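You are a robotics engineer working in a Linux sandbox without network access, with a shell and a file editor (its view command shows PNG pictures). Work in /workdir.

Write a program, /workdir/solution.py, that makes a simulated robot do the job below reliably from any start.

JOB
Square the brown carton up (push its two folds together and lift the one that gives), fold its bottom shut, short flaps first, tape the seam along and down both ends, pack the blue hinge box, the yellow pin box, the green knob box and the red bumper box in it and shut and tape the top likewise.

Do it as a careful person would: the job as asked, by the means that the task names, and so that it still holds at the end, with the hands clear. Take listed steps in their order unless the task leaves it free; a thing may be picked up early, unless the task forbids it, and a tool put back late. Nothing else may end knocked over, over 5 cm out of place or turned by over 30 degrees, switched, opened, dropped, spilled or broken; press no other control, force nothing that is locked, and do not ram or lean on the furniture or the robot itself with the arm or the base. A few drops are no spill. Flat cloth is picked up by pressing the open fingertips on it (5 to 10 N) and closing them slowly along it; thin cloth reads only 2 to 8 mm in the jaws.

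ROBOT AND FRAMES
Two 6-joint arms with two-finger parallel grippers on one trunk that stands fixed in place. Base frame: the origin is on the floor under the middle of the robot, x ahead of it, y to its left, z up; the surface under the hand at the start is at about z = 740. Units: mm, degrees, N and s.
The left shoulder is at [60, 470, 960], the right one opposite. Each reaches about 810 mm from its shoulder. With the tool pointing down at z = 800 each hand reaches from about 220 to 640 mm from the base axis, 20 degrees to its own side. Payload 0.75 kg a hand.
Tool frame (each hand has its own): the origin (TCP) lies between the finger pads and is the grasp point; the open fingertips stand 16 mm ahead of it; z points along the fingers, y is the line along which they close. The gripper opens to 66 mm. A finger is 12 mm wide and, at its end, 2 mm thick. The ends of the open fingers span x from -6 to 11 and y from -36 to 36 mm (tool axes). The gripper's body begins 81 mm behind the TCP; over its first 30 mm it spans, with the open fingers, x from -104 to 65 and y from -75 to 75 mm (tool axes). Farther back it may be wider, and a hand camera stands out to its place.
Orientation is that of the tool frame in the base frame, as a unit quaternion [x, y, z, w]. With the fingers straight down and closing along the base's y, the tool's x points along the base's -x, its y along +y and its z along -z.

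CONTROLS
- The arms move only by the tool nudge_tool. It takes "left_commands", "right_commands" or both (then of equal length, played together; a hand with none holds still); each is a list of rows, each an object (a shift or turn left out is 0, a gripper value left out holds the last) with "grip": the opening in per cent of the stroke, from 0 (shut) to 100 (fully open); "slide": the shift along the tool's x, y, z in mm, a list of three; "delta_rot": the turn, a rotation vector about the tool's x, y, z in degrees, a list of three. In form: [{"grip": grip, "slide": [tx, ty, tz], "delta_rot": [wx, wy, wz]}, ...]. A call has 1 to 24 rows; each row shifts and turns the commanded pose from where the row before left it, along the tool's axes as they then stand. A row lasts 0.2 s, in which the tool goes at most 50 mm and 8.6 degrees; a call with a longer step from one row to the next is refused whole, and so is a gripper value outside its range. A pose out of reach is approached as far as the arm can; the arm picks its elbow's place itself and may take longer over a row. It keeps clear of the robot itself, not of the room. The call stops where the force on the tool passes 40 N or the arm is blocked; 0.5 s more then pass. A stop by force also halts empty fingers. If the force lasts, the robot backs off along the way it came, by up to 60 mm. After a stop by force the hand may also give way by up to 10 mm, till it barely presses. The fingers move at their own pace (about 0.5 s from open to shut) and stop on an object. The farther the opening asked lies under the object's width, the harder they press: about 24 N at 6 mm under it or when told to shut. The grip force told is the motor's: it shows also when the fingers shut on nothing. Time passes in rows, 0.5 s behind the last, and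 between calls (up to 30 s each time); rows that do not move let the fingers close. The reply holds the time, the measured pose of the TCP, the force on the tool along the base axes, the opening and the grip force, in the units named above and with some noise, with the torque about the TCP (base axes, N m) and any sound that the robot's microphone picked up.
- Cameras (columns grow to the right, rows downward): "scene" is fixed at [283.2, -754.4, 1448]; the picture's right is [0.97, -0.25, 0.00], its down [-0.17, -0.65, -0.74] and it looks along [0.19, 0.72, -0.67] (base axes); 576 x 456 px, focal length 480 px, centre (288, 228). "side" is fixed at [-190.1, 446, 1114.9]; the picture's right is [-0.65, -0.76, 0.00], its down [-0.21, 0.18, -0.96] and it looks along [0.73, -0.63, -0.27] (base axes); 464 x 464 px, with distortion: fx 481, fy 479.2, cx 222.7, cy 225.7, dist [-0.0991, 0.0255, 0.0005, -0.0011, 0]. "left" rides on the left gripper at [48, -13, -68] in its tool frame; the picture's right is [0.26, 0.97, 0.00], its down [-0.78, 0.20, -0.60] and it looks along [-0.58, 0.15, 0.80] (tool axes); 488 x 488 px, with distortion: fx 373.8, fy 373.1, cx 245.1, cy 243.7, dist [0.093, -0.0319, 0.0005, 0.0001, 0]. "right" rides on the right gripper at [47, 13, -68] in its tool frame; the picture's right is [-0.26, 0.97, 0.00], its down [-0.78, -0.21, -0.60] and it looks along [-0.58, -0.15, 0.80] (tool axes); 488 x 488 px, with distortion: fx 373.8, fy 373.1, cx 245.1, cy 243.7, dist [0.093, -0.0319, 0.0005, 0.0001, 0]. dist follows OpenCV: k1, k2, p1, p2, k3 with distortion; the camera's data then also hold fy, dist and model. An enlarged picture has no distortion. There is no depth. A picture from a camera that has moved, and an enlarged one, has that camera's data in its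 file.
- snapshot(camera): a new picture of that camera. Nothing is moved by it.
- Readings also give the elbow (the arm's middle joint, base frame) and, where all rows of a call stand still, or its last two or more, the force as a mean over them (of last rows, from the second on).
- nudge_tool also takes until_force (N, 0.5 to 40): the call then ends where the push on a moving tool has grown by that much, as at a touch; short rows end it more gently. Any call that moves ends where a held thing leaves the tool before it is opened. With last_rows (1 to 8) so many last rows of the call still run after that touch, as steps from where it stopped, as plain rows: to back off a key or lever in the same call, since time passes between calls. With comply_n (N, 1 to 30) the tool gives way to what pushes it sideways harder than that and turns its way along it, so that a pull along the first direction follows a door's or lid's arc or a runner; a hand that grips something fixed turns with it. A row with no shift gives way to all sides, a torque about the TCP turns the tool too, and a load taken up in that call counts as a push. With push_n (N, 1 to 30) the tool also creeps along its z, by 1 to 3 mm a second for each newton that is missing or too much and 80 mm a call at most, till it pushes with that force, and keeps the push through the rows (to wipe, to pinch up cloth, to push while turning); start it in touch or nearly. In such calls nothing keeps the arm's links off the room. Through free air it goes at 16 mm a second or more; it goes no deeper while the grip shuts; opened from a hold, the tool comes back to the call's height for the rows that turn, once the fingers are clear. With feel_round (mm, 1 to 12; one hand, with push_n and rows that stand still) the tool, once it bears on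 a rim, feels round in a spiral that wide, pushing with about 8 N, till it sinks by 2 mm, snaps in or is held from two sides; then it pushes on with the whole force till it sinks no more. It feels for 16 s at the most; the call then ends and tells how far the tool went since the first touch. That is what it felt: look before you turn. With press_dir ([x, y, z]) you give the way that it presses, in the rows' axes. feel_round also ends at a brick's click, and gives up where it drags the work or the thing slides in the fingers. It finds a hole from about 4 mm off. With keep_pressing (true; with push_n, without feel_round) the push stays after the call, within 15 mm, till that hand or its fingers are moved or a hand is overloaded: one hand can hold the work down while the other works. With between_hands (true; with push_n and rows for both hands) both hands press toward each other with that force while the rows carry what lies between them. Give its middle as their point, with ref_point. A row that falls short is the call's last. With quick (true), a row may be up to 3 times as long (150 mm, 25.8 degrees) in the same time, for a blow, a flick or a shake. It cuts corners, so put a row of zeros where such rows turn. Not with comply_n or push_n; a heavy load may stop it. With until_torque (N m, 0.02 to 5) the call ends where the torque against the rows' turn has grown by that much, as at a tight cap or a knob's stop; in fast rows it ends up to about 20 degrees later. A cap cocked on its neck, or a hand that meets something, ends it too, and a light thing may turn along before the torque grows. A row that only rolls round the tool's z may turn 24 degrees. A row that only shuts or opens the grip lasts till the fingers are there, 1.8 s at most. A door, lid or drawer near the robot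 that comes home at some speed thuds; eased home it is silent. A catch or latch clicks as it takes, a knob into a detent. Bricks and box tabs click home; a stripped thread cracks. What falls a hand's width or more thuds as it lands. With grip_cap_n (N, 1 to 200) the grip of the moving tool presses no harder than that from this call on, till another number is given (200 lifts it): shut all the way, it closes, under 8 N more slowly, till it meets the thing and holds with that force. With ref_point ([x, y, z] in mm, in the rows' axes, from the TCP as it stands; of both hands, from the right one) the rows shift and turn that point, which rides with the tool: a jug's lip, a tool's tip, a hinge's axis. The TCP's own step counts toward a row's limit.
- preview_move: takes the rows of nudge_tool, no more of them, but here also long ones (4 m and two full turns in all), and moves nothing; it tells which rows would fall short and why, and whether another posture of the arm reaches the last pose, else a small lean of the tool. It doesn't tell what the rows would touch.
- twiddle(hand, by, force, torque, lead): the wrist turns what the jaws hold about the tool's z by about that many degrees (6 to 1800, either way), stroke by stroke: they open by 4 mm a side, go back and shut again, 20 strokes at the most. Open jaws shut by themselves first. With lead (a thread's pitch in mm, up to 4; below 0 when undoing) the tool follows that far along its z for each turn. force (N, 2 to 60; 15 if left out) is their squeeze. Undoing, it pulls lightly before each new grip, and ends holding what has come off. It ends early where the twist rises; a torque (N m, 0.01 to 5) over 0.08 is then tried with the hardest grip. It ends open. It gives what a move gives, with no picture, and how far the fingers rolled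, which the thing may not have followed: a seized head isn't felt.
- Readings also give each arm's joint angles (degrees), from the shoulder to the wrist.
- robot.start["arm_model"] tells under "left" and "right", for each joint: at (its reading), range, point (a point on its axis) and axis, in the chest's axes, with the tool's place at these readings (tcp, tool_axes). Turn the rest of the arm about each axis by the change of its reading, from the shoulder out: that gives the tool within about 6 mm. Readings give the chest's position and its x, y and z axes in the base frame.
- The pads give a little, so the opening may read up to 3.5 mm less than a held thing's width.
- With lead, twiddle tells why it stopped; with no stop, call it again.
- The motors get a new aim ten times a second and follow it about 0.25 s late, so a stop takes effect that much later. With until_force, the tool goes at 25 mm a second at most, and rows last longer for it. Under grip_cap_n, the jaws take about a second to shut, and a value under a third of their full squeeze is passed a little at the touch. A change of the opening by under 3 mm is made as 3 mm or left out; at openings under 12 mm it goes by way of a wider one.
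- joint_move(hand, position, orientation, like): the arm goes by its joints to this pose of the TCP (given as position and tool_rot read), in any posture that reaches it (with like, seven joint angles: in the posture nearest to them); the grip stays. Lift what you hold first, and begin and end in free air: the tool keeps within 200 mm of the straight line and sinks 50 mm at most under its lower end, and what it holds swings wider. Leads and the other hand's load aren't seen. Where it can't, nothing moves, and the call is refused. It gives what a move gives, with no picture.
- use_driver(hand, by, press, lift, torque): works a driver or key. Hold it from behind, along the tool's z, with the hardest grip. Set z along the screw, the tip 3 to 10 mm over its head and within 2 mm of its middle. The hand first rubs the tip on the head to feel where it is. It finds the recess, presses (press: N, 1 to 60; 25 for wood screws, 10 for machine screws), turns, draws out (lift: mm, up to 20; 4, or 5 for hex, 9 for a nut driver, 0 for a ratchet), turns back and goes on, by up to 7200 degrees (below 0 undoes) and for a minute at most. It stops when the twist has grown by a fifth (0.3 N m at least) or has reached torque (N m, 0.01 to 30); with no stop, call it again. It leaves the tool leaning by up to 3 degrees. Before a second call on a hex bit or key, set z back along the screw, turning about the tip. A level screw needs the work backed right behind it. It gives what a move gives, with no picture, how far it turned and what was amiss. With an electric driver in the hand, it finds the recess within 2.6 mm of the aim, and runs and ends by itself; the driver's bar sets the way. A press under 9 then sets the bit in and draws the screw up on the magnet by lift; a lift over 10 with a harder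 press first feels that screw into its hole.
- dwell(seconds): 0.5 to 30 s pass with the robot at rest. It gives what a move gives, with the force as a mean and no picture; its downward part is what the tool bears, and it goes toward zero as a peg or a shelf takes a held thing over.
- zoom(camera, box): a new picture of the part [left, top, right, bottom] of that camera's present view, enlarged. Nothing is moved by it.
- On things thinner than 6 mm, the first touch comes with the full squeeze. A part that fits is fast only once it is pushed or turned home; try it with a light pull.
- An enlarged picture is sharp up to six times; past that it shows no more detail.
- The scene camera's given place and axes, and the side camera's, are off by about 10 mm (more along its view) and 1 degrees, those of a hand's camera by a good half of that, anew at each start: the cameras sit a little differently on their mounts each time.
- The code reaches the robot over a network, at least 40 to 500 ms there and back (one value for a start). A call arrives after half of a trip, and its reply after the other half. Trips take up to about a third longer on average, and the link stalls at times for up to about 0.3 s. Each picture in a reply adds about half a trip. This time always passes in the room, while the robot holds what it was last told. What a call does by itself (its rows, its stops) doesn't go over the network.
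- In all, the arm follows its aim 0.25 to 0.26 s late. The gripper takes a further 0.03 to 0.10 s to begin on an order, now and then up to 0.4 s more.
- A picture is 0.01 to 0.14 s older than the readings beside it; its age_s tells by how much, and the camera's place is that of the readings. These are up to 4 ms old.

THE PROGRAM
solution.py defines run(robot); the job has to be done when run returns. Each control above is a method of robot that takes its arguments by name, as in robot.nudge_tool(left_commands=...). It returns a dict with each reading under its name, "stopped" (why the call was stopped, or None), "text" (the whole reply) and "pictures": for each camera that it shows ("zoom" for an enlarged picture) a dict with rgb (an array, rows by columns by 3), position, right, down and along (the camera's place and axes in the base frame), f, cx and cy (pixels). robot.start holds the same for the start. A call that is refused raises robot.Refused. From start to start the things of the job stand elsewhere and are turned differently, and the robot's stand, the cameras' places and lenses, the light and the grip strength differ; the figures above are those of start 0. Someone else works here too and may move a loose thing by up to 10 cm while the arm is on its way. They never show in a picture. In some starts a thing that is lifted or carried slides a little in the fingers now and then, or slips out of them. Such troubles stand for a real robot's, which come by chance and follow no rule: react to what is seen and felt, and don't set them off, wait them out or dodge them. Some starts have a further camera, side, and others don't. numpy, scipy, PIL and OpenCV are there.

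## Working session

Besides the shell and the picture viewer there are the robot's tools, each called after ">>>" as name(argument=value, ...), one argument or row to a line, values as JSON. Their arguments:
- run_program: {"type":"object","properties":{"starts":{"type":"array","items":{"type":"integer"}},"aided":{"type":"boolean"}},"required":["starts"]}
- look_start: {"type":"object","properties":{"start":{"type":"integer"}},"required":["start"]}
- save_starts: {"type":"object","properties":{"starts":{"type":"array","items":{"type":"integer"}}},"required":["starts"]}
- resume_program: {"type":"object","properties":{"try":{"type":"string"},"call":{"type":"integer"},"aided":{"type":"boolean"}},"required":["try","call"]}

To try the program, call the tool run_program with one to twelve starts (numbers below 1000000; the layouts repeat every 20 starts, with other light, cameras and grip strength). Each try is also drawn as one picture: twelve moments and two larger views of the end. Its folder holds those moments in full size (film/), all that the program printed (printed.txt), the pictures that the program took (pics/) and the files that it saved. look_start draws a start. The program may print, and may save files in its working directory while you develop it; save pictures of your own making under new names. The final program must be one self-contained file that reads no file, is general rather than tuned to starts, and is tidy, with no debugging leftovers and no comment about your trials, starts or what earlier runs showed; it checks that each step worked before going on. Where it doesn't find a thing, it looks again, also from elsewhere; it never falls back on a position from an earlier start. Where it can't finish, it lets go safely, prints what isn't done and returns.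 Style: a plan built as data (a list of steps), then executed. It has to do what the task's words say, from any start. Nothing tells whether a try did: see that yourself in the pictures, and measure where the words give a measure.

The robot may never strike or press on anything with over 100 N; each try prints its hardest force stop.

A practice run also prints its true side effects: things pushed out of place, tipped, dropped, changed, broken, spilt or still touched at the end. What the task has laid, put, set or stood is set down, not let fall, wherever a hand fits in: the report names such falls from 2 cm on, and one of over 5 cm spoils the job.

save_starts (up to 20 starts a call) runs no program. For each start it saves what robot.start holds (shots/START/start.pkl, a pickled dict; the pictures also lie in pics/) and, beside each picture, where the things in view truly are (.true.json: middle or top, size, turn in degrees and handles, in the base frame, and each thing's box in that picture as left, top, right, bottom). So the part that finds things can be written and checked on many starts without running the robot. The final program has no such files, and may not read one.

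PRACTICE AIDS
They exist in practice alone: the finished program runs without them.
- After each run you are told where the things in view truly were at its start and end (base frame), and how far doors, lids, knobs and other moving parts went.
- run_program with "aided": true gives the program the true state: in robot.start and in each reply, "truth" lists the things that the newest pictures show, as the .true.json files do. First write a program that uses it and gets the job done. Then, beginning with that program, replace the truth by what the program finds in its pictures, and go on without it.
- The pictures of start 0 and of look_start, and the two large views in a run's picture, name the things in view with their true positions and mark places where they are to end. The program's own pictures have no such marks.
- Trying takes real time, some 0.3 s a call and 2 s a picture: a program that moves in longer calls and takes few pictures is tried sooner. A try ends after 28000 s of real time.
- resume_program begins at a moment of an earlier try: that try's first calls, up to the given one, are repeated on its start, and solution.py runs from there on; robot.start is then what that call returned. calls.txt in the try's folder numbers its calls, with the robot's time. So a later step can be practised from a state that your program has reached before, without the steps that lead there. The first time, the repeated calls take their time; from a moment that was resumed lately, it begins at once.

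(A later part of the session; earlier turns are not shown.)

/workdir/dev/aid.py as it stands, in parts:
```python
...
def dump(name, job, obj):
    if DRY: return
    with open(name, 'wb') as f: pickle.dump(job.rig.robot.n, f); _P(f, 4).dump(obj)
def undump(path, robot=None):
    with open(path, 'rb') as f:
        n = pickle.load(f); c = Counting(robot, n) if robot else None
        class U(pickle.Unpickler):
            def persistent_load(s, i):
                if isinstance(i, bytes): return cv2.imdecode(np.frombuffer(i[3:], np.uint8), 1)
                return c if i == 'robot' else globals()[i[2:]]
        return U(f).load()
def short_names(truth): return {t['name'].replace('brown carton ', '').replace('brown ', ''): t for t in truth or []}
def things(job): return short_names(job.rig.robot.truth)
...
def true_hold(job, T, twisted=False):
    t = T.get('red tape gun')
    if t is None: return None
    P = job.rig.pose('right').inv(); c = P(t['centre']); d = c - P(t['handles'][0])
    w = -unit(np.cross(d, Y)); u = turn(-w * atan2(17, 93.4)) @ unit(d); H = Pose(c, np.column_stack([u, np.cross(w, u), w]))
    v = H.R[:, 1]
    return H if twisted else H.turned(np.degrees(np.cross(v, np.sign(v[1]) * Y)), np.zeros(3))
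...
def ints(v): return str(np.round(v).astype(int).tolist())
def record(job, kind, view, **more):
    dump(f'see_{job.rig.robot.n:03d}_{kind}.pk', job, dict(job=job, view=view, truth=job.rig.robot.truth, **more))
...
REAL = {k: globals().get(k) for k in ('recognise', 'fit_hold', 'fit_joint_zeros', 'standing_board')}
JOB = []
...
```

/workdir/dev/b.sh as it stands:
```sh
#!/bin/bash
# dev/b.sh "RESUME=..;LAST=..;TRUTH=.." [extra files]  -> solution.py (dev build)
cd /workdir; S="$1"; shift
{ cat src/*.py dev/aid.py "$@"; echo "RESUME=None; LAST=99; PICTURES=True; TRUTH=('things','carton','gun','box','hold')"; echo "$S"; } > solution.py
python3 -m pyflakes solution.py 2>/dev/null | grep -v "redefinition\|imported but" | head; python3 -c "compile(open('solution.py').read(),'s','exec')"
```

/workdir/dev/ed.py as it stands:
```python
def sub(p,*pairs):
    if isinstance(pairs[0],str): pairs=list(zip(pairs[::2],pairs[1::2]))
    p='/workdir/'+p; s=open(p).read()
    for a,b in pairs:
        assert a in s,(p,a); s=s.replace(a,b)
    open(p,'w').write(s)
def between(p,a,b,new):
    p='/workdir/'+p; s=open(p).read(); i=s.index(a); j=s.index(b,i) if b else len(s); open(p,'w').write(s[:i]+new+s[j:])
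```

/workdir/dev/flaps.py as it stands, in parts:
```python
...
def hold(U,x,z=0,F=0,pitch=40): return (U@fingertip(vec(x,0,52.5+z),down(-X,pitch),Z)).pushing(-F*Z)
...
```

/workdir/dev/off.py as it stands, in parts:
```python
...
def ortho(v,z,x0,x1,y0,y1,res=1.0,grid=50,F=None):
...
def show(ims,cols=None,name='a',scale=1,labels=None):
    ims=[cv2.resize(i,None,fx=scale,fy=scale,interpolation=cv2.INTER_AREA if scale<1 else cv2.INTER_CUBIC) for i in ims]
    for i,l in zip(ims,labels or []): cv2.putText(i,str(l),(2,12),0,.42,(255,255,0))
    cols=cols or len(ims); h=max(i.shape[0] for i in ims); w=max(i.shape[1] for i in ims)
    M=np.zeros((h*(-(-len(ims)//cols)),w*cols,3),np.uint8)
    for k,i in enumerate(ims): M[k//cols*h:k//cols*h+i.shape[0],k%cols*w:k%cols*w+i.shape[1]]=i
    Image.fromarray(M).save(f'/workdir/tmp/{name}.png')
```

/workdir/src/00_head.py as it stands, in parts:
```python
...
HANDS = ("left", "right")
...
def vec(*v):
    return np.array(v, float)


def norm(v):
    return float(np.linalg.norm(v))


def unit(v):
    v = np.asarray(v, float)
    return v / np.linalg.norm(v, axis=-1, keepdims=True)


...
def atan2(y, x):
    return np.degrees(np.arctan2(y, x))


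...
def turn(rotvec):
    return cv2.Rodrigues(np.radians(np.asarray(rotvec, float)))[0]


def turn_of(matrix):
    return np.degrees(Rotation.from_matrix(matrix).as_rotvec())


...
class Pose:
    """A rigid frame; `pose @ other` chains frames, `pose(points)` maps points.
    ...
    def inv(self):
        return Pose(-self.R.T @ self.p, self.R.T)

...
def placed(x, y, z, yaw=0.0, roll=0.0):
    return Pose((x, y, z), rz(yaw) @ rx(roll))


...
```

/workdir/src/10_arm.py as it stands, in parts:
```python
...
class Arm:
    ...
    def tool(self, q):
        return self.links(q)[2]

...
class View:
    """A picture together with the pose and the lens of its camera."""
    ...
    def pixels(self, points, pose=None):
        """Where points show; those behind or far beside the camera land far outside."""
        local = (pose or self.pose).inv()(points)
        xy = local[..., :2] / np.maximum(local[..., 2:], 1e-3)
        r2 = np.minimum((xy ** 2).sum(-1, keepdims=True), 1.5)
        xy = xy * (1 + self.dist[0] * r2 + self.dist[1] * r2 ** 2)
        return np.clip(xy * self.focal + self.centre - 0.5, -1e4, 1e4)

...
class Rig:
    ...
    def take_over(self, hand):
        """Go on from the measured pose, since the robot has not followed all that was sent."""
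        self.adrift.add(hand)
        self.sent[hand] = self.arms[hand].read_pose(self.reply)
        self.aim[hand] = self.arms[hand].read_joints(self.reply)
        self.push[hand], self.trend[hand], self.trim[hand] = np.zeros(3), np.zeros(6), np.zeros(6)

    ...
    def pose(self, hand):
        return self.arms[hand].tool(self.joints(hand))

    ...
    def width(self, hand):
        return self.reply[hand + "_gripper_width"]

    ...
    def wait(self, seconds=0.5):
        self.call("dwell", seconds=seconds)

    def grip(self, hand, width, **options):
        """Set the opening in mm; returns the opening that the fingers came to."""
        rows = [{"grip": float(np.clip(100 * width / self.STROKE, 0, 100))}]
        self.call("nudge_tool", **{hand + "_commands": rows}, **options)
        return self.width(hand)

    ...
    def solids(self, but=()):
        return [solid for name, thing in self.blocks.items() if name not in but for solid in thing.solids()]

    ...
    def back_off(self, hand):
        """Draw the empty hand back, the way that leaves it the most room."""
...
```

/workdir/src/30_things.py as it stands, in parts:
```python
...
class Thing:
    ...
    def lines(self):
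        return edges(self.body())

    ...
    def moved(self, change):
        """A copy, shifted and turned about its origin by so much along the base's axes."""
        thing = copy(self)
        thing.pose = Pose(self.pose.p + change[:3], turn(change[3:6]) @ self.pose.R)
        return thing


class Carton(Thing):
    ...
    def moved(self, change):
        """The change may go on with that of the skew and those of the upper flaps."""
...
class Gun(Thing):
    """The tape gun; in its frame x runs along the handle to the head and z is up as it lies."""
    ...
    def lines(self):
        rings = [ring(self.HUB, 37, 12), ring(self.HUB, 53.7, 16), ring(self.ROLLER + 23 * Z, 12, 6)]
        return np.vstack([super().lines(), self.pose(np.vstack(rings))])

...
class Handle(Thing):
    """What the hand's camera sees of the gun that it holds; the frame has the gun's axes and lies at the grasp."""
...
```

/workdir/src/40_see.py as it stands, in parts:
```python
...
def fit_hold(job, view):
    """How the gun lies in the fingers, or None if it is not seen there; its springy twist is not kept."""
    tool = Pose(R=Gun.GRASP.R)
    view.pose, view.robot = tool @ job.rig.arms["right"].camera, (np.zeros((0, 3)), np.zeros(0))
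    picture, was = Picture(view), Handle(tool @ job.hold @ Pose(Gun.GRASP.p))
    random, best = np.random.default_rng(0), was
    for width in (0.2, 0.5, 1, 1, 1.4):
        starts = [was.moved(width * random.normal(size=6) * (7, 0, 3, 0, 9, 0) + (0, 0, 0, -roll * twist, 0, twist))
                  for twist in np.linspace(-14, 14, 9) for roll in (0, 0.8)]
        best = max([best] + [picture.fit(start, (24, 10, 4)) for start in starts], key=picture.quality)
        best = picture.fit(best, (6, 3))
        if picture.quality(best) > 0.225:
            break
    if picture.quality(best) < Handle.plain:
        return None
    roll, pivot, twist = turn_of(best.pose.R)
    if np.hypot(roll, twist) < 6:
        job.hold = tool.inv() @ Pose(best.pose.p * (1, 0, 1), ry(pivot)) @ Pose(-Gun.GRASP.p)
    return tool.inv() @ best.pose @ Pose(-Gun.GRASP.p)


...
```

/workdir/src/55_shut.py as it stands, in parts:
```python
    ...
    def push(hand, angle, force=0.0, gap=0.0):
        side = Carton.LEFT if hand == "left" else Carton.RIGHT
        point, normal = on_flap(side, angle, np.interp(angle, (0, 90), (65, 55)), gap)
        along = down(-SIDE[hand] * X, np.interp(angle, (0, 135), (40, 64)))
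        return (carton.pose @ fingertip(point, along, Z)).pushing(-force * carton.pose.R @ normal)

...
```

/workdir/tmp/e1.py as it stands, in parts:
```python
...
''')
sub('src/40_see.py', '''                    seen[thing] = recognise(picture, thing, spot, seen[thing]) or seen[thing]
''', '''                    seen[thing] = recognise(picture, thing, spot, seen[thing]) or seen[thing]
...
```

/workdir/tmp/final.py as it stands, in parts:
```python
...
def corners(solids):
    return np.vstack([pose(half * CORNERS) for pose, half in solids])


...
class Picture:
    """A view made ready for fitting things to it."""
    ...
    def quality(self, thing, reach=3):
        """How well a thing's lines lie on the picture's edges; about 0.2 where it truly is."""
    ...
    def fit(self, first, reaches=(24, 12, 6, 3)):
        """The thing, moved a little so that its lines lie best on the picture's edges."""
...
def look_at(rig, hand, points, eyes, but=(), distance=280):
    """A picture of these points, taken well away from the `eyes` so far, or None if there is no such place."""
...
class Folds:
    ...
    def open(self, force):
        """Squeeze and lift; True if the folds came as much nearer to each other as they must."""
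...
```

```bash
cd /workdir; cat > tmp/r2.py <<'EOF'
exec(open('/workdir/dev/off.py').read())
import json
d = undump('/workdir/runs/104_start374/see_255_hold.pk'); job, v0 = d['job'], d['view']; JOB[:] = [job]
arm = job.rig.arms['right']; tool = Pose(R=Gun.GRASP.R)
def load(n):
    j = json.load(open(f'/workdir/runs/103_start374/pics/{n}_right.json')); j['rgb'] = np.array(Image.open(f'/workdir/runs/103_start374/pics/{n}_right.png').convert('RGB'))
    v = View(j, 'right'); v.pose, v.robot = tool @ arm.camera, (np.zeros((0, 3)), np.zeros(0)); return v
def draw(v, h):
    im = cv2.resize(v.rgb[:330, :400], None, fx=1.5, fy=1.5)
    for a, b in v.pixels(h.lines()): cv2.line(im, tuple((1.5 * a).round().astype(int)), tuple((1.5 * b).round().astype(int)), (0, 255, 255), 1, cv2.LINE_AA)
    return im
def tell(h):
    g = (tool.inv() @ h.pose @ Pose(-Gun.GRASP.p)).inv(); H = g.inv()
    return f'g{ints(g.p)} rpt{ints(turn_of(h.pose.R))} centre{ints(H.p)} handle{ints(H(vec(-93.4,-17,0)))} roller{ints(H(Gun.ROLLER))}'
c, hd = vec(30.8, -17.9, 35.2), vec(-36.3, .5, -29.9); dd = c - hd
w = -unit(np.cross(dd, Y)); u = turn(-w * atan2(17, 93.4)) @ unit(dd); T = Handle(tool @ Pose(c, np.column_stack([u, np.cross(w, u), w])) @ Pose(Gun.GRASP.p))
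ims = []; labels = []
v = load(298); P = Picture(v)
F = REAL['fit_hold'](job, load(298)); F = Handle(tool @ F @ Pose(Gun.GRASP.p))
for name, h in (('truth', T), ('truth fitted', P.fit(P.fit(T, (10, 4)), (6, 3))), ('fit', F)):
    print(name, f'{P.quality(h):.3f}', tell(h)); ims.append(draw(v, h)); labels.append(name)
for n in (271, 279, 283):
    v = load(n); P = Picture(v); job.hold = d['job'].hold = Gun.GRASP.inv(); F = REAL['fit_hold'](job, load(n)); F = Handle(tool @ F @ Pose(Gun.GRASP.p))
    print(n, f'{P.quality(F):.3f}', tell(F)); ims.append(draw(v, F)); labels.append(n)
show(ims, 3, labels=labels)
EOF
python3 tmp/r2.py
```

```text
truth 0.033 g[-47, -17, 4] rpt[0, -1, 1] centre[31, -18, 35] handle[-36, 0, -30] roller[133, 29, 134]
truth fitted 0.102 g[-44, -16, -2] rpt[0, -3, 1] centre[34, -16, 28] handle[-35, 2, -35] roller[140, 30, 123]
fit 0.236 g[-42, -14, -8] rpt[2, 9, 5] centre[31, -18, 28] handle[-23, 8, -46] roller[114, 18, 147]
271 0.229 g[-40, -16, -3] rpt[-1, -1, -1] centre[31, -15, 26] handle[-36, 1, -39] roller[133, 34, 124]
279 0.233 g[-43, -14, -5] rpt[0, -2, 7] centre[33, -19, 25] handle[-33, 9, -37] roller[140, 12, 125]
283 0.237 g[-42, -14, -8] rpt[2, 10, 5] centre[31, -18, 28] handle[-23, 8, -46] roller[114, 17, 148]
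```

View /workdir/tmp/a.png

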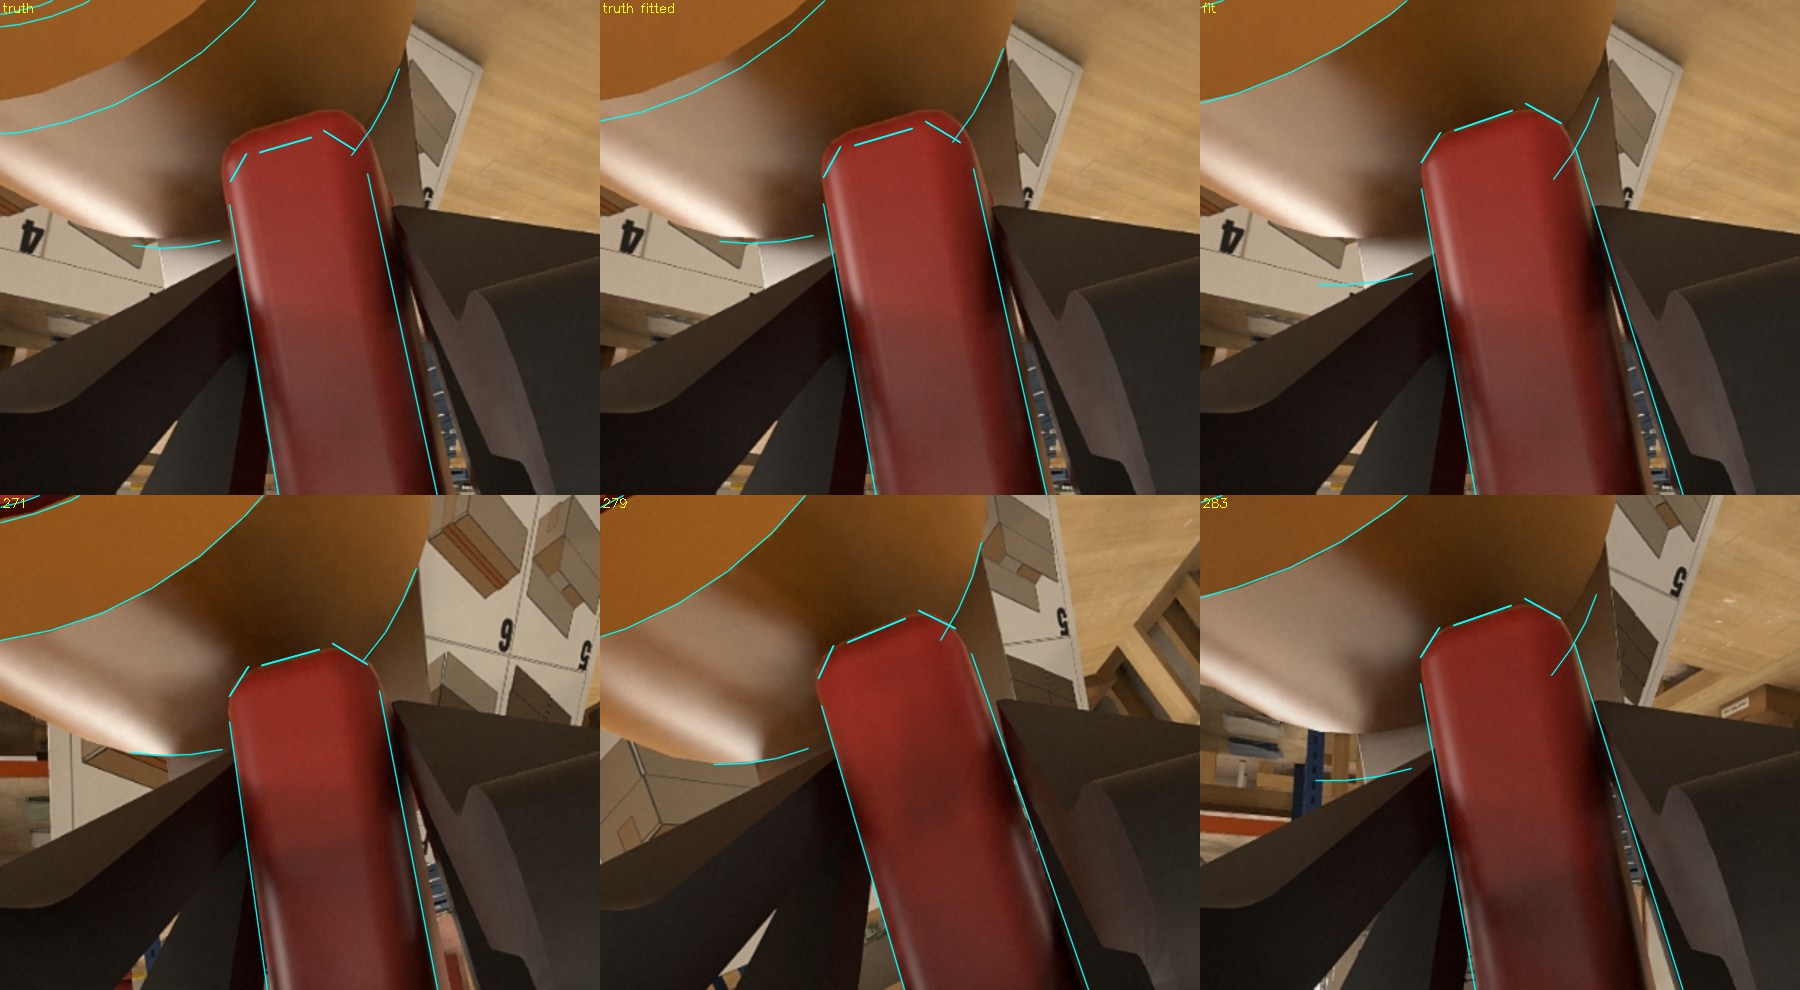

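```bash
cd /workdir && cat > tmp/r3.py <<'EOF'
exec(open('/workdir/tmp/r2.py').read().split("ims = []")[0])
ims = []; labels = []
for n in (283, 298):
    v = load(n); P = Picture(v); was = Handle(Pose()); rnd = np.random.default_rng(1); res = []
    for i in range(150):
        s = was.moved(rnd.normal(size=6) * (7, 0, 3, 0, 6, 0) + (0, 0, 0, 0, 0, rnd.choice([0, 0, 4, -4])))
        f = P.fit(P.fit(s, (24, 10, 4)), (6, 3)); res.append((P.quality(f), f))
    res.sort(key=lambda r: -r[0]); kept = []
    for q, f in res:
        if all(np.abs(turn_of(f.pose.R) - turn_of(k.pose.R)).max() > 2 for _, k in kept): kept.append((q, f))
    for q, f in kept[:6]: print(n, f'{q:.3f}', tell(f), sum(np.abs(turn_of(f.pose.R) - turn_of(k.pose.R)).max() <= 2 and qq > q - .02 for qq, k in res))
    for q, f in kept[:3]: ims.append(draw(v, f)); labels.append(f'{q:.3f}')
show(ims, 3, labels=labels, scale=.8)
EOF
time python3 tmp/r3.py
```

```text
283 0.238 g[-42, -14, -8] rpt[2, 10, 5] centre[31, -18, 28] handle[-23, 8, -46] roller[114, 17, 148] 4
283 0.224 g[-46, -15, -3] rpt[0, -1, 1] centre[35, -16, 30] handle[-32, 2, -35] roller[137, 30, 130] 67
283 0.201 g[-46, -16, -3] rpt[1, 2, 2] centre[34, -17, 31] handle[-30, 4, -37] roller[131, 25, 136] 1
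283 0.189 g[-46, -15, -4] rpt[5, 1, 6] centre[34, -19, 28] handle[-30, 7, -36] roller[133, 16, 136] 1
283 0.180 g[-47, -16, -1] rpt[-1, -11, -2] centre[40, -14, 26] handle[-38, -1, -27] roller[156, 40, 103] 3
283 0.173 g[-48, -16, 3] rpt[5, -17, 1] centre[42, -16, 24] handle[-41, 1, -19] roller[164, 32, 95] 1
298 0.237 g[-42, -14, -8] rpt[2, 9, 5] centre[31, -18, 28] handle[-23, 8, -46] roller[114, 18, 147] 3
298 0.220 g[-46, -16, -3] rpt[0, -1, 1] centre[35, -16, 30] handle[-32, 2, -35] roller[136, 30, 130] 68
298 0.195 g[-46, -15, -3] rpt[1, 1, 2] centre[34, -17, 31] handle[-30, 3, -36] roller[132, 26, 135] 61
298 0.180 g[-46, -16, -3] rpt[1, -4, 0] centre[37, -16, 28] handle[-34, 2, -33] roller[143, 32, 121] 1
298 0.179 g[-47, -16, -1] rpt[-1, -11, -2] centre[39, -14, 26] handle[-38, -1, -27] roller[155, 40, 104] 4
298 0.177 g[-46, -16, -2] rpt[0, -6, 0] centre[37, -15, 27] handle[-35, 1, -32] roller[147, 34, 116] 2
real	0m13.201s
user	0m13.234s
sys	0m0.086s
```

```bash
cd /workdir && nproc && cat > tmp/r4.py <<'EOF'
exec(open('/workdir/dev/off.py').read())
from multiprocessing import Pool
import re
def one(f):
    d = undump(f); job, v = d['job'], d['view']; JOB[:] = [job]; rig = job.rig
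    T = true_hold(job, short_names(d['truth']), True); t = time.time(); was = job.hold
    strain = np.cross(job.hold(Gun.ROLLER), rig.pose('right').R.T @ rig.push['right']) @ job.hold.R[:, 2]
    H = REAL['fit_hold'](job, v)
    if H is None or T is None: return f, None
    tool = Pose(R=Gun.GRASP.R); h = Handle(tool @ H @ Pose(Gun.GRASP.p))
    return f, dict(err=T.R.T @ (H(Gun.ROLLER) - T(Gun.ROLLER)), rpt=turn_of(h.pose.R), true=turn_of((tool @ T).R), was=turn_of((tool @ was).R)[1], strain=strain, q=Picture(v).quality(h), t=time.time() - t)
files = sorted(glob.glob('/workdir/runs/094_start*/see_*_hold.pk') + glob.glob('/workdir/runs/104_start*/see_*_hold.pk'))
with Pool(os.cpu_count()) as p: R = p.map(one, files, 4)
pickle.dump(R, open(f'/workdir/tmp/hold_{sys.argv[1]}.pk', 'wb'))
print(len(R), 'none', [f[14:] for f, r in R if r is None][:8])
R = [(f, r) for f, r in R if r]; run_of = lambda f: f.split('/')[3]
bias = {k: np.median([r['err'] for f, r in R if run_of(f) == k], 0) for k in {run_of(f) for f, _ in R}}
for name, sel in (('free', lambda r: abs(r['strain']) < 300), ('strained', lambda r: abs(r['strain']) >= 300)):
    S = [(f, r) for f, r in R if sel(r)]; E = np.array([r['err'] - bias[run_of(f)] for f, r in S])
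    print(name, len(S), 'err pct', np.percentile(np.abs(E), (50, 95, 100), axis=0).T.tolist().__repr__()[:0], np.percentile(np.linalg.norm(E, axis=1), (50, 90, 98, 100)), 'twist', np.percentile([np.hypot(r['rpt'][0], r['rpt'][2]) for _, r in S], (50, 90, 98, 100)), 'q', np.percentile([100 * r['q'] for _, r in S], (0, 2, 10, 50)), 't', np.mean([r['t'] for _, r in S]).round(1))
    for i in np.argsort(-np.linalg.norm(E, axis=1))[:6]: f, r = S[i]; print('  ', f[14:], E[i], 'fit', r['rpt'], 'true', r['true'], f"was {r['was']:.1f} strain {r['strain']:.0f} q {r['q']:.3f}")
EOF
OMP_NUM_THREADS=1 OPENBLAS_NUM_THREADS=1 timeout 560 python3 tmp/r4.py old
```

```text
2
434 none []
free 327 err pct  [ 2.1  6.3  9.9 20.1] twist [0.7 1.5 2.8 5.2] q [17.9 21.3 22.1 24.5] t 0.9
   094_start11/see_711_hold.pk [  0.3 -13.7  14.7] fit [-2.  -3.5 -1.4] true [-0.  -0.5  0.5] was 0.2 strain 0 q 0.246
   104_start416/see_330_hold.pk [ -5.6   1.6 -12.6] fit [3.4 3.1 4. ] true [0.  0.4 1.8] was 0.0 strain 0 q 0.237
   094_start18/see_309_hold.pk [  1.2 -12.8   4.3] fit [-0.1 -1.2  0.4] true [ 0.  -1.3 -0.2] was 0.1 strain 0 q 0.254
   104_start584/see_649_hold.pk [6.7 9.5 3.8] fit [0.8 0.7 0.3] true [-0.   0.8 -0.6] was 0.0 strain 0 q 0.287
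   094_start18/see_742_hold.pk [ -0.3 -11.9   1.3] fit [-0.4 -2.2 -1.2] true [ 0.  -1.7 -1.4] was 0.1 strain 0 q 0.233
   104_start584/see_236_hold.pk [6.3 7.2 3.7] fit [ 0.8 -0.6  0.5] true [-0.  -0.5  0.4] was 0.0 strain 0 q 0.297
strained 107 err pct  [ 4.2  8.7 10.4 11.1] twist [ 8.3 10.8 12.3 13.9] q [19.9 20.5 21.4 23.9] t 1.0
   094_start17/see_729_hold.pk [ -0.4   1.6 -11. ] fit [  8.2  -4.7 -11.1] true [  0.7  -6.5 -11.9] was -1.8 strain 537 q 0.259
   094_start0/see_688_hold.pk [ -1.5   2.5 -10.4] fit [ 4.6 -6.2 -9.3] true [  0.7  -7.4 -10.1] was -4.8 strain 558 q 0.229
   094_start0/see_261_hold.pk [ -2.1   1.8 -10.1] fit [  5.8  -7.  -10.2] true [  0.8  -8.2 -10.9] was -4.6 strain 554 q 0.230
   094_start0/see_259_hold.pk [-2.   0.5 -9.8] fit [ 5.1 -6.5 -9.8] true [  0.7  -7.5 -10.2] was -4.6 strain 554 q 0.220
   094_start2/see_278_hold.pk [ 0.   1.1 -9.7] fit [ 5.4 -4.1 -9.4] true [ 0.5 -5.9 -9.7] was -2.1 strain 556 q 0.265
   094_start0/see_686_hold.pk [-1.3  1.7 -9.4] fit [ 2.8 -5.4 -8.7] true [ 0.5 -6.8 -9.1] was -4.8 strain 565 q 0.225
```

```bash
cd /workdir && cat > tmp/e.py <<'EOF'
import sys; sys.path.insert(0, '/workdir/dev')
from ed import sub
sub('src/40_see.py', '''    random, best = np.random.default_rng(0), was
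''', '''    random, best = np.random.default_rng(0), was
    push = job.rig.push["right"] @ job.rig.pose("right").R
    strained = abs(np.cross(job.hold(Gun.ROLLER), push) @ job.hold.R[:, 2]) > 300

    def merit(handle):   # it twists only under a push across the roller
        twist = norm(turn_of(handle.pose.R)[::2])
        return picture.quality(handle) - (0 if strained else 0.012 * max(0, twist - 2))

''', '''                  for twist in np.linspace(-14, 14, 9) for roll in (0, 0.8)]
        best = max([best] + [picture.fit(start, (24, 10, 4)) for start in starts], key=picture.quality)
        best = picture.fit(best, (6, 3))
        if picture.quality(best) > 0.225:''', '''                  for twist in np.linspace(-1, 1, 9) * (14 if strained else 4) for roll in (0, 0.8)]
        best = max([best] + [picture.fit(start, (24, 10, 4)) for start in starts], key=merit)
        best = picture.fit(best, (6, 3))
        if merit(best) > 0.225:''')
EOF
python3 tmp/e.py && sed -i 's/^ims = \[\]; labels = \[\]$/ims = []; labels = []; job.rig.push["right"] = np.zeros(3)/' tmp/r2.py && python3 tmp/r2.py && OMP_NUM_THREADS=1 OPENBLAS_NUM_THREADS=1 timeout 540 python3 tmp/r4.py new
```

```text
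truth 0.033 g[-47, -17, 4] rpt[0, -1, 1] centre[31, -18, 35] handle[-36, 0, -30] roller[133, 29, 134]
truth fitted 0.102 g[-44, -16, -2] rpt[0, -3, 1] centre[34, -16, 28] handle[-35, 2, -35] roller[140, 30, 123]
fit 0.219 g[-46, -16, -3] rpt[0, 0, 1] centre[35, -16, 30] handle[-31, 2, -35] roller[136, 30, 130]
271 0.228 g[-40, -16, -3] rpt[-1, -1, -1] centre[31, -16, 26] handle[-37, 1, -39] roller[133, 34, 123]
279 0.191 g[-46, -15, 1] rpt[-2, -18, 2] centre[40, -17, 22] handle[-42, 3, -20] roller[168, 27, 85]
283 0.224 g[-46, -15, -3] rpt[0, -1, 1] centre[35, -16, 30] handle[-32, 2, -35] roller[137, 30, 130]
434 none []
free 327 err pct  [ 2.   6.4  9.8 13.6] twist [0.7 1.4 2.2 3.1] q [17.7 21.4 22.1 24.4] t 0.9
   094_start18/see_309_hold.pk [  1.2 -12.9   4.3] fit [-0.1 -1.2  0.4] true [ 0.  -1.3 -0.2] was 0.1 strain 0 q 0.254
   104_start584/see_649_hold.pk [6.8 9.6 4.1] fit [0.7 0.6 0.3] true [-0.   0.8 -0.6] was 0.0 strain 0 q 0.288
   094_start11/see_711_hold.pk [ 0.5 -9.6  7.1] fit [-0.1 -0.9  0. ] true [-0.  -0.5  0.5] was 0.2 strain 0 q 0.241
   094_start18/see_742_hold.pk [ -0.4 -11.9   1.2] fit [-0.5 -2.1 -1.2] true [ 0.  -1.7 -1.4] was 0.1 strain 0 q 0.233
   104_start584/see_236_hold.pk [6.2 7.1 3.9] fit [ 0.8 -0.4  0.5] true [-0.  -0.5  0.4] was 0.0 strain 0 q 0.297
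   094_start0/see_224_hold.pk [-1.3  9.7  0.9] fit [-0.4 -2.  -0.4] true [ 0.  -1.8 -0.2] was 0.4 strain 0 q 0.216
strained 107 err pct  [ 4.2  8.6 10.5 11.1] twist [ 8.3 10.8 12.3 13.9] q [19.9 20.5 21.4 23.9] t 1.0
   094_start17/see_729_hold.pk [ -0.4   1.5 -11. ] fit [  8.2  -4.7 -11.1] true [  0.7  -6.5 -11.9] was -1.8 strain 537 q 0.259
   094_start0/see_688_hold.pk [ -1.5   2.5 -10.5] fit [ 4.6 -6.2 -9.3] true [  0.7  -7.4 -10.1] was -4.8 strain 558 q 0.229
   094_start0/see_261_hold.pk [ -2.1   1.8 -10.2] fit [  5.8  -7.  -10.2] true [  0.8  -8.2 -10.9] was -4.6 strain 554 q 0.230
   094_start0/see_259_hold.pk [-2.   0.5 -9.9] fit [ 5.1 -6.5 -9.8] true [  0.7  -7.5 -10.2] was -4.6 strain 554 q 0.220
   094_start2/see_278_hold.pk [ 0.   1.1 -9.7] fit [ 5.4 -4.1 -9.4] true [ 0.5 -5.9 -9.7] was -2.1 strain 556 q 0.265
   094_start0/see_686_hold.pk [-1.3  1.7 -9.5] fit [ 2.8 -5.4 -8.7] true [ 0.5 -6.8 -9.1] was -4.8 strain 565 q 0.225
```

```bash
cd /workdir && cat > tmp/e.py <<'EOF'
import sys; sys.path.insert(0, '/workdir/dev')
from ed import sub
sub('src/40_see.py', '''    def merit(handle):   # it twists only under a push across the roller
        twist = norm(turn_of(handle.pose.R)[::2])
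        return picture.quality(handle) - (0 if strained else 0.012 * max(0, twist - 2))
''', '''    def merit(handle):   # it seldom pivots far, and twists only under a push across the roller
        roll, pivot, twist = turn_of(was.pose.R.T @ handle.pose.R)
        return picture.quality(handle) - 0.001 * abs(pivot) - 0.03 * (np.hypot(roll, twist) > 3.5 and not strained)
''', 'np.linspace(-1, 1, 9) * (14 if strained else 4)', 'np.linspace(-14, 14, 9)')
EOF
python3 tmp/e.py && grep -n "def fit_hold" -A28 src/40_see.py && python3 tmp/r2.py && OMP_NUM_THREADS=1 OPENBLAS_NUM_THREADS=1 timeout 500 python3 tmp/r4.py new | grep -v "^  "
```

```text
150:def fit_hold(job, view):
151-    """How the gun lies in the fingers, or None if it is not seen there; its springy twist is not kept."""
152-    tool = Pose(R=Gun.GRASP.R)
153-    view.pose, view.robot = tool @ job.rig.arms["right"].camera, (np.zeros((0, 3)), np.zeros(0))
154-    picture, was = Picture(view), Handle(tool @ job.hold @ Pose(Gun.GRASP.p))
155-    random, best = np.random.default_rng(0), was
156-    push = job.rig.push["right"] @ job.rig.pose("right").R
157-    strained = abs(np.cross(job.hold(Gun.ROLLER), push) @ job.hold.R[:, 2]) > 300
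158-
159-    def merit(handle):   # it seldom pivots far, and twists only under a push across the roller
160-        roll, pivot, twist = turn_of(was.pose.R.T @ handle.pose.R)
161-        return picture.quality(handle) - 0.001 * abs(pivot) - 0.03 * (np.hypot(roll, twist) > 3.5 and not strained)
162-
163-    for width in (0.2, 0.5, 1, 1, 1.4):
164-        starts = [was.moved(width * random.normal(size=6) * (7, 0, 3, 0, 9, 0) + (0, 0, 0, -roll * twist, 0, twist))
165-                  for twist in np.linspace(-14, 14, 9) for roll in (0, 0.8)]
166-        best = max([best] + [picture.fit(start, (24, 10, 4)) for start in starts], key=merit)
167-        best = picture.fit(best, (6, 3))
168-        if merit(best) > 0.225:
169-            break
170-    if picture.quality(best) < Handle.plain:
171-        return None
172-    roll, pivot, twist = turn_of(best.pose.R)
173-    if np.hypot(roll, twist) < 6:
174-        job.hold = tool.inv() @ Pose(best.pose.p * (1, 0, 1), ry(pivot)) @ Pose(-Gun.GRASP.p)
175-    return tool.inv() @ best.pose @ Pose(-Gun.GRASP.p)
176-
177-
178-def see_roller(job):
truth 0.033 g[-47, -17, 4] rpt[0, -1, 1] centre[31, -18, 35] handle[-36, 0, -30] roller[133, 29, 134]
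truth fitted 0.102 g[-44, -16, -2] rpt[0, -3, 1] centre[34, -16, 28] handle[-35, 2, -35] roller[140, 30, 123]
fit 0.218 g[-46, -16, -3] rpt[0, 0, 1] centre[35, -16, 30] handle[-31, 2, -35] roller[136, 30, 131]
271 0.229 g[-40, -16, -3] rpt[-1, -1, -1] centre[31, -15, 26] handle[-36, 1, -39] roller[133, 34, 124]
279 0.233 g[-43, -14, -5] rpt[0, -2, 7] centre[33, -19, 25] handle[-33, 9, -37] roller[141, 12, 124]
283 0.224 g[-46, -15, -3] rpt[0, -1, 1] centre[35, -16, 30] handle[-32, 2, -35] roller[137, 30, 130]
434 none []
free 327 err pct  [ 2.1  6.3  9.8 20.1] twist [0.6 1.5 2.4 4.1] q [17.9 21.4 22.1 24.5] t 1.0
strained 107 err pct  [ 4.1  8.7 10.5 11.2] twist [ 8.3 10.8 12.3 13.9] q [19.9 20.5 21.4 23.9] t 1.1
```

```bash
cd /workdir && cat > tmp/p4.py <<'EOF'
def adopt(robot):
    job, _ = undump('/workdir/runs/104_start374/11.ck', robot); JOB[:] = [job]; rig = job.rig
    rig.reply = robot.start
    for h in HANDS: rig.take_over(h)
    return job
def run(robot):
    job = adopt(robot); rig = job.rig
    print(robot.start['stopped'], rig.width('right'), rig.pose('right').p, things(job).get('red tape gun'))
    rig.wait(2); t = things(job).get('red tape gun'); print(t)
    job.hold = None; rig.load["right"], rig.held["right"], rig.point["right"] = (0.0, np.zeros(3)), [], np.zeros(3)
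    job.gun.pose = placed(404, -635, 769, 95); rig.blocks[Gun.name] = job.gun
    rig.grip('right', 66); rig.back_off('right'); eyes = []
    for i in range(8):
        p = look_at(rig, 'right', corners(job.gun.solids()), eyes, but=(Gun.name,))
        if p: record(job, 'fallen', p.view)
    print(things(job).get('red tape gun'))
EOF
dev/b.sh "" tmp/p4.py; cat src/65_pack.py
```

```text
# ---------------------------------------------------------------- packing

RELAYS = [vec(x, y, 0) for y in (-48, -62, -34) for x in (222, 210)]   # beside the carton's left end


def box_grasp(box, camera, lean):
    return fingertip((box.size[2] - 17) * Z, ry(lean) @ -Z, camera * X)


def box_way(job, hand, box, heading, lift, way, grasps):
    """The handiest grasp on a box, and the tool's poses that lift the box and take it along this way."""
    if box.pose.R[:, 0] @ heading < 0:
        box.pose = box.pose @ Pose(R=rz(180))
    ways = [(grasp, [pose @ grasp for pose in (box.pose, box.pose + lift * Z, *way)]) for grasp in grasps]
    return max(ways, key=lambda way: min(20, job.rig.arms[hand].room(way[1])))


def way_to_relay(job, box):
    """To the spot that both hands reach best."""
    there, but, ways = copy(box), (box.name, "table"), []
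    for relay in RELAYS:
        there.pose = spot = Pose(at_level(job.carton.pose(relay), TABLE - 1), job.carton.pose.R)
        grasp, way = box_way(job, "left", box, Y, 65, [spot + 75 * Z, spot + 20 * Z, spot],
                             [box_grasp(box, 1, lean) for lean in (15, 25, 35)])
        ease = min(job.rig.ease("left", way[::-1], but), job.rig.ease("right", way_into_carton(job, there)[1], but))
        ways.append((min(ease, 15), grasp, way))
    return max(ways, key=lambda way: way[0])[1:]


def way_into_carton(job, box):
    (x, y), carton = box.seat, job.carton.pose
    tilt, floor = 14 * np.sign(y), Carton.FLOOR - 1.5   # tilted, the hand clears the long flaps
    way = [carton @ Pose((x, y * share, floor + up + box.breadth / 2 * abs(sin(tilt * share))), rx(tilt * share))
           for up, share in ((208, 0), (123, 0), (65, 0), (47, 1), (0, 1))]
    return box_way(job, "right", box, carton.R[:, 0], 215, way, [box_grasp(box, -1, -11 * np.sign(x))])


def move_box(job, hand, box, find_way, paces):
    """Grip a box and take it along its way; if the hand is held up, it puts the box back. Returns the way."""
    rig = job.rig
    grasp, way = take(job, hand, box, lambda: find_way(job, box), min(66, box.breadth + 18), 14)
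    way[0] = box.pose @ grasp
    try:
        for reached, (pose, step) in enumerate(zip(way[1:], paces)):
            rig.move(hand, pose, step=step, swing=4 + step / 12)
            if rig.width(hand) < box.breadth - 8:
                raise Failed(f"the {box.name} has slipped out")
            if step > paces[min(reached + 1, len(paces) - 1)]:
                rig.settle([hand], 1.5)
        note(job, "set down")
    except Failed:
        if rig.width(hand) > box.breadth - 8:
            rig.move(hand, *way[reached::-1], step=15, swing=5)
        raise
    finally:
        box.pose, rig.blocks[box.name] = rig.pose(hand) @ grasp.inv(), box
        box.rest()
        rig.grip(hand, box.breadth + 8, grip_cap_n=200)
    return way


def packed(job, box):
    """Whether the box, if it was last had over the carton, shows in it from above."""
    rig, pose = job.rig, job.carton.pose
    if (np.abs(pose.inv()(box.pose.p)[:2]) > (Carton.END + 40, Carton.FLANK + 40)).any():
        return False
    rig.blocks.pop(box.name, None)
    inside = pose(list(product(range(-112, 113, 5), range(-77, 78, 5), [Carton.FLOOR + box.size[2]])))
    for x in (-62, -35):
        rig.travel("right", pose @ fingertip(vec(x, 0, Carton.RIM + 40), ry(11) @ -Z, -X))
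        rig.wait()
        area = 25 * Picture(rig.look("right")).painted(inside, box.tint).sum()
        note(job, f"out {area / box.size[0] / box.size[1]:.2f}")
        if area > box.size[0] * box.size[1] / 4:
            return True
    return False


def pack_box(job, name):
    """The right hand packs a box; the left one first brings it nearer if need be."""
    rig, box = job.rig, job.boxes[name]
    if packed(job, box):
        return
    if rig.arms["right"].room(way_into_carton(job, box)[1]) < 8:
        way = move_box(job, "left", box, way_to_relay, (25, 25, 25, 6))
        rig.move("left", way[-1] + 80 * Z, step=25)
        rig.park("left")
    way = move_box(job, "right", box, way_into_carton, (35, 35, 35, 10, 10, 10))
    rig.move("right", *way[:1:-1], step=15, swing=5)
    if not packed(job, box):
        raise Failed(f"the {name} does not show in the carton")
```

>>> resume_program(
  try="103_start374",
  call=262,
  aided=true,
)

```text
start 374: the program ran to its end; ended at 535 s after 28 calls; force stops 0; side effects: spares carton back bottom is still touched; spares carton front bottom is still touched; picture: runs/106_start374/film.png
truly, at the start (base frame, mm): brown carton middle [449.0, -124.0, 742.0], turned -100.0 degrees; blue hinge box middle [388.0, 191.0, 769.0], turned -88.0 degrees; brown carton inside top [405.0, -116.0, 828.0], turned -100.0 degrees; yellow pin box middle [392.0, 77.0, 764.0], turned -88.0 degrees; green knob box middle [478.0, 194.0, 769.0], turned -88.0 degrees; red bumper box middle [482.0, 79.0, 761.0], turned -88.0 degrees; spares board middle [435.0, 138.0, 744.0], turned -88.0 degrees; brown carton left bottom flap middle [367.0, -74.0, 749.0], turned to 0.0 degrees (shut 90.0, open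 0.0); brown carton front bottom flap middle [357.0, -107.0, 742.0], turned to 0.0 degrees (shut 90.0, open 0.0); brown carton back bottom flap middle [327.0, -275.0, 752.0], turned to 0.0 degrees (shut 90.0, open 0.0); brown carton left wall middle [456.0, -90.0, 749.0], turned to 2.0 degrees (shut 90.0, open 0.0); brown carton back wall middle [419.0, -291.0, 752.0], turned to 178.0 degrees (shut 90.0, open 0.0); brown carton left top flap middle [544.0, -106.0, 749.0], turned to 0.0 degrees (shut 90.0, open 0.0); brown carton front top flap middle [542.0, -141.0, 742.0], turned to 0.0 degrees (shut 90.0, open 0.0); brown carton back top flap middle [511.0, -308.0, 752.0], turned to 0.0 degrees (shut 90.0, open 0.0)
truly, at the end (base frame, mm): brown carton middle [313.0, -242.0, 876.0], turned -52.0 degrees; blue hinge box middle [388.0, 191.0, 769.0], turned -88.0 degrees; brown carton inside top [382.0, -189.0, 921.0], turned -52.0 degrees; yellow pin box middle [392.0, 77.0, 764.0], turned -88.0 degrees; green knob box middle [478.0, 194.0, 769.0], turned -88.0 degrees; red bumper box middle [482.0, 79.0, 761.0], turned -88.0 degrees; brown carton left bottom flap middle [334.0, -129.0, 924.0], turned to 89.2 degrees (shut 90.0, open 0.0); brown carton front bottom flap middle [346.0, -216.0, 939.0], turned to 74.2 degrees (shut 90.0, open 0.0); brown carton back bottom flap middle [419.0, -165.0, 934.0], turned to 81.2 degrees (shut 90.0, open 0.0); brown carton left wall middle [309.0, -94.0, 876.0], turned to 88.4 degrees (shut 90.0, open 0.0); brown carton right bottom flap middle [432.0, -252.0, 924.0], turned to 89.5 degrees (shut 90.0, open 0.0); brown carton back wall middle [453.0, -139.0, 876.0], turned to 91.6 degrees (shut 90.0, open 0.0); brown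 carton left top flap middle [309.0, -94.0, 787.0], turned to 0.0 degrees (shut 90.0, open 0.0); brown carton front top flap middle [315.0, -240.0, 783.0], turned to 3.0 degrees (shut 90.0, open 0.0); brown carton right wall middle [457.0, -287.0, 876.0], turned to 88.4 degrees (shut 90.0, open 0.0); brown carton back top flap middle [452.0, -140.0, 783.0], turned to 1.4 degrees (shut 90.0, open 0.0)
truly, parts that move: brown carton left bottom flap turns from 90 (shut) to 0 (open) degrees: 0 at the start, 0 to 127.2 on the way, 89.2 at the end; brown carton front bottom flap turns from 90 (shut) to 0 (open) degrees: 0 at the start, -1.4 to 90.3 on the way, 74.2 at the end; brown carton back bottom flap turns from 90 (shut) to 0 (open) degrees: 0 at the start, -2.6 to 90.3 on the way, 81.2 at the end; brown carton left wall turns from 90 (shut) to 0 (open) degrees: 2 at the start, 2 to 135 on the way, 88.4 at the end; brown carton back wall turns from 90 (shut) to 0 (open) degrees: 178 at the start, 45 to 178 on the way, 91.6 at the end; brown carton left top flap turns from 90 (shut) to 0 (open) degrees: 0 at the start, 0 to 0 on the way, 0 at the end; brown carton front top flap turns from 90 (shut) to 0 (open) degrees: 0 at the start, -2.1 to 11.8 on the way, 3 at the end; brown carton back top flap turns from 90 (shut) to 0 (open) degrees: 0 at the start, -9 to 3.8 on the way, 1.4 at the end
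stopped in row 23 (right hand): the held thing left the tool; the commanded pose is now the measured one 0.0 [ 435.5 -573.7  996.6] {'name': 'red tape gun', 'centre': [371.0, -607.0, 767.0], 'size': [307.0, 125.0, 58.0], 'yaw': 124.0, 'tilt': 176, 'foot_top_z': [728.0, 807.0], 'handles': [[410.0, -694.0, 761.0]]}
{'name': 'red tape gun', 'centre': [369.0, -608.0, 768.0], 'size': [307.0, 125.0, 58.0], 'yaw': 124.0, 'tilt': 174, 'foot_top_z': [725.0, 810.0], 'handles': [[408.0, -695.0, 761.0]]}
{'name': 'red tape gun', 'centre': [363.0, -618.0, 767.0], 'size': [307.0, 125.0, 58.0], 'yaw': 123.0, 'tilt': 176, 'foot_top_z': [727.0, 807.0], 'handles': [[398.0, -706.0, 761.0]]}
```

```bash
cd /workdir; cat > tmp/r5.py <<'EOF'
exec(open('/workdir/dev/off.py').read())
ims = []; labels = []
for f in sorted(glob.glob('/workdir/runs/106_start374/see_*_fallen.pk')):
    d = undump(f); v = d['view']; t = short_names(d['truth']).get('red tape gun')
    if not t: continue
    P = placed(*t['centre'], t['yaw']); print(f[-18:], t['centre'], t['yaw'], t['tilt'], P.inv()(t['handles'][0]), 'eye', P.inv()(v.pose.p))
    ims.append(ortho(v, 28, -100, 100, -170, 170, .6, 50, F=lambda p: P(p[..., [1, 0, 2]] * (-1, 1, 1)))); labels.append(f[-13:-10])
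show(ims, 3, labels=labels)
EOF
python3 tmp/r5.py; grep -n "def placed" -A4 src/00_head.py; grep -n "def fingertip" -A8 src/*.py; grep -n "def ways" -A32 src/10_arm.py
```

```text
/see_255_fallen.pk [367.0, -611.0, 768.0] 124.0 174 [-93.4  17.1  -7. ] eye [  81.4 -107.8  347. ]
/see_258_fallen.pk [368.0, -612.0, 767.0] 124.0 176 [-92.8  18.   -6. ] eye [ 96.3  53.4 344.9]
/see_267_fallen.pk [364.0, -616.0, 768.0] 123.0 174 [-92.6  17.2  -7. ] eye [-135.1 -160.5  346. ]
/see_270_fallen.pk [363.0, -616.0, 768.0] 123.0 174 [-93.4  17.7  -7. ] eye [ -60.2 -270.5  296.1]
/see_273_fallen.pk [362.0, -618.0, 768.0] 123.0 174 [-93.4  17.7  -7. ] eye [-158.4  193.7  289.8]
/see_276_fallen.pk [363.0, -618.0, 767.0] 123.0 176 [-92.9  18.6  -6. ] eye [ 86.8 179.  292. ]
151:def placed(x, y, z, yaw=0.0, roll=0.0):
152-    return Pose((x, y, z), rz(yaw) @ rx(roll))
153-
154-
155-def small_pose(six):
src/50_erect.py:5:def fingertip(point, along, camera, finger=0, width=66.0):
src/50_erect.py-6-    """The tool's pose with the end of its fingers (finger 1 or -1: of that one alone) at a point."""
src/50_erect.py-7-    R = axes(along, x=camera)
src/50_erect.py-8-    return Pose(point - R @ vec(3, finger * (width / 2 + 1), 16), R)
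src/50_erect.py-9-
src/50_erect.py-10-
src/50_erect.py-11-def down(heading, pitch):
src/50_erect.py-12-    return unit(heading) * cos(pitch) - Z * sin(pitch)
src/50_erect.py-13-
95:    def ways(self, poses):
96-        """For both postures of the wrist: the margin left on a way through these poses, and the first angles.
97-
98-        A straight wrist counts as a limit, too.
99-        """
100-        first = self.joints(poses[0])
101-        if first is None:
102-            return [(-99.0, None)]
103-        ways = []
104-        for start in (wrap(first), wrap(first * (1, 1, 1, 1, -1, 1) + (0, 0, 0, 180, 0, 180))):
105-            q, room = start, self.margin(start)
106-            for a, b in zip(poses, poses[1:]):
107-                for share in np.linspace(0, 1, 2 + int(a.gap(b)[1] / 8 + a.gap(b)[0] / 50))[1:]:
108-                    q = self.joints(a.toward(b, share), q)
109-                    room = min(room, self.margin(q), 99 if q is None else abs(q[4]))
110-            ways.append((room, start))
111-        return ways
112-
113-    def room(self, poses):
114-        return max(room for room, _ in self.ways(poses))
115-
116-    def posture(self, poses, near):
117-        """Joint angles for the first of these poses from which the arm can go through them all."""
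118-        ways = [(min(room, 8) - np.abs(q - near).sum() / 200, q) for room, q in self.ways(poses) if room > 1.5]
119-        if not ways:
120-            raise Failed(f"the {self.name} hand cannot reach {poses[0].p.round()}")
121-        return max(ways, key=lambda way: way[0])[1]
122-
123-    def margin(self, q):
124-        """Degrees left to the nearest limit of a joint's reading, or to its stop, for true joint angles."""
125-        if q is None:
126-            return -99.0
127-        return min((q - self.LOW - np.maximum(self.zero, -4)).min(), (self.HIGH + np.minimum(self.zero, 4) - q).min())
```

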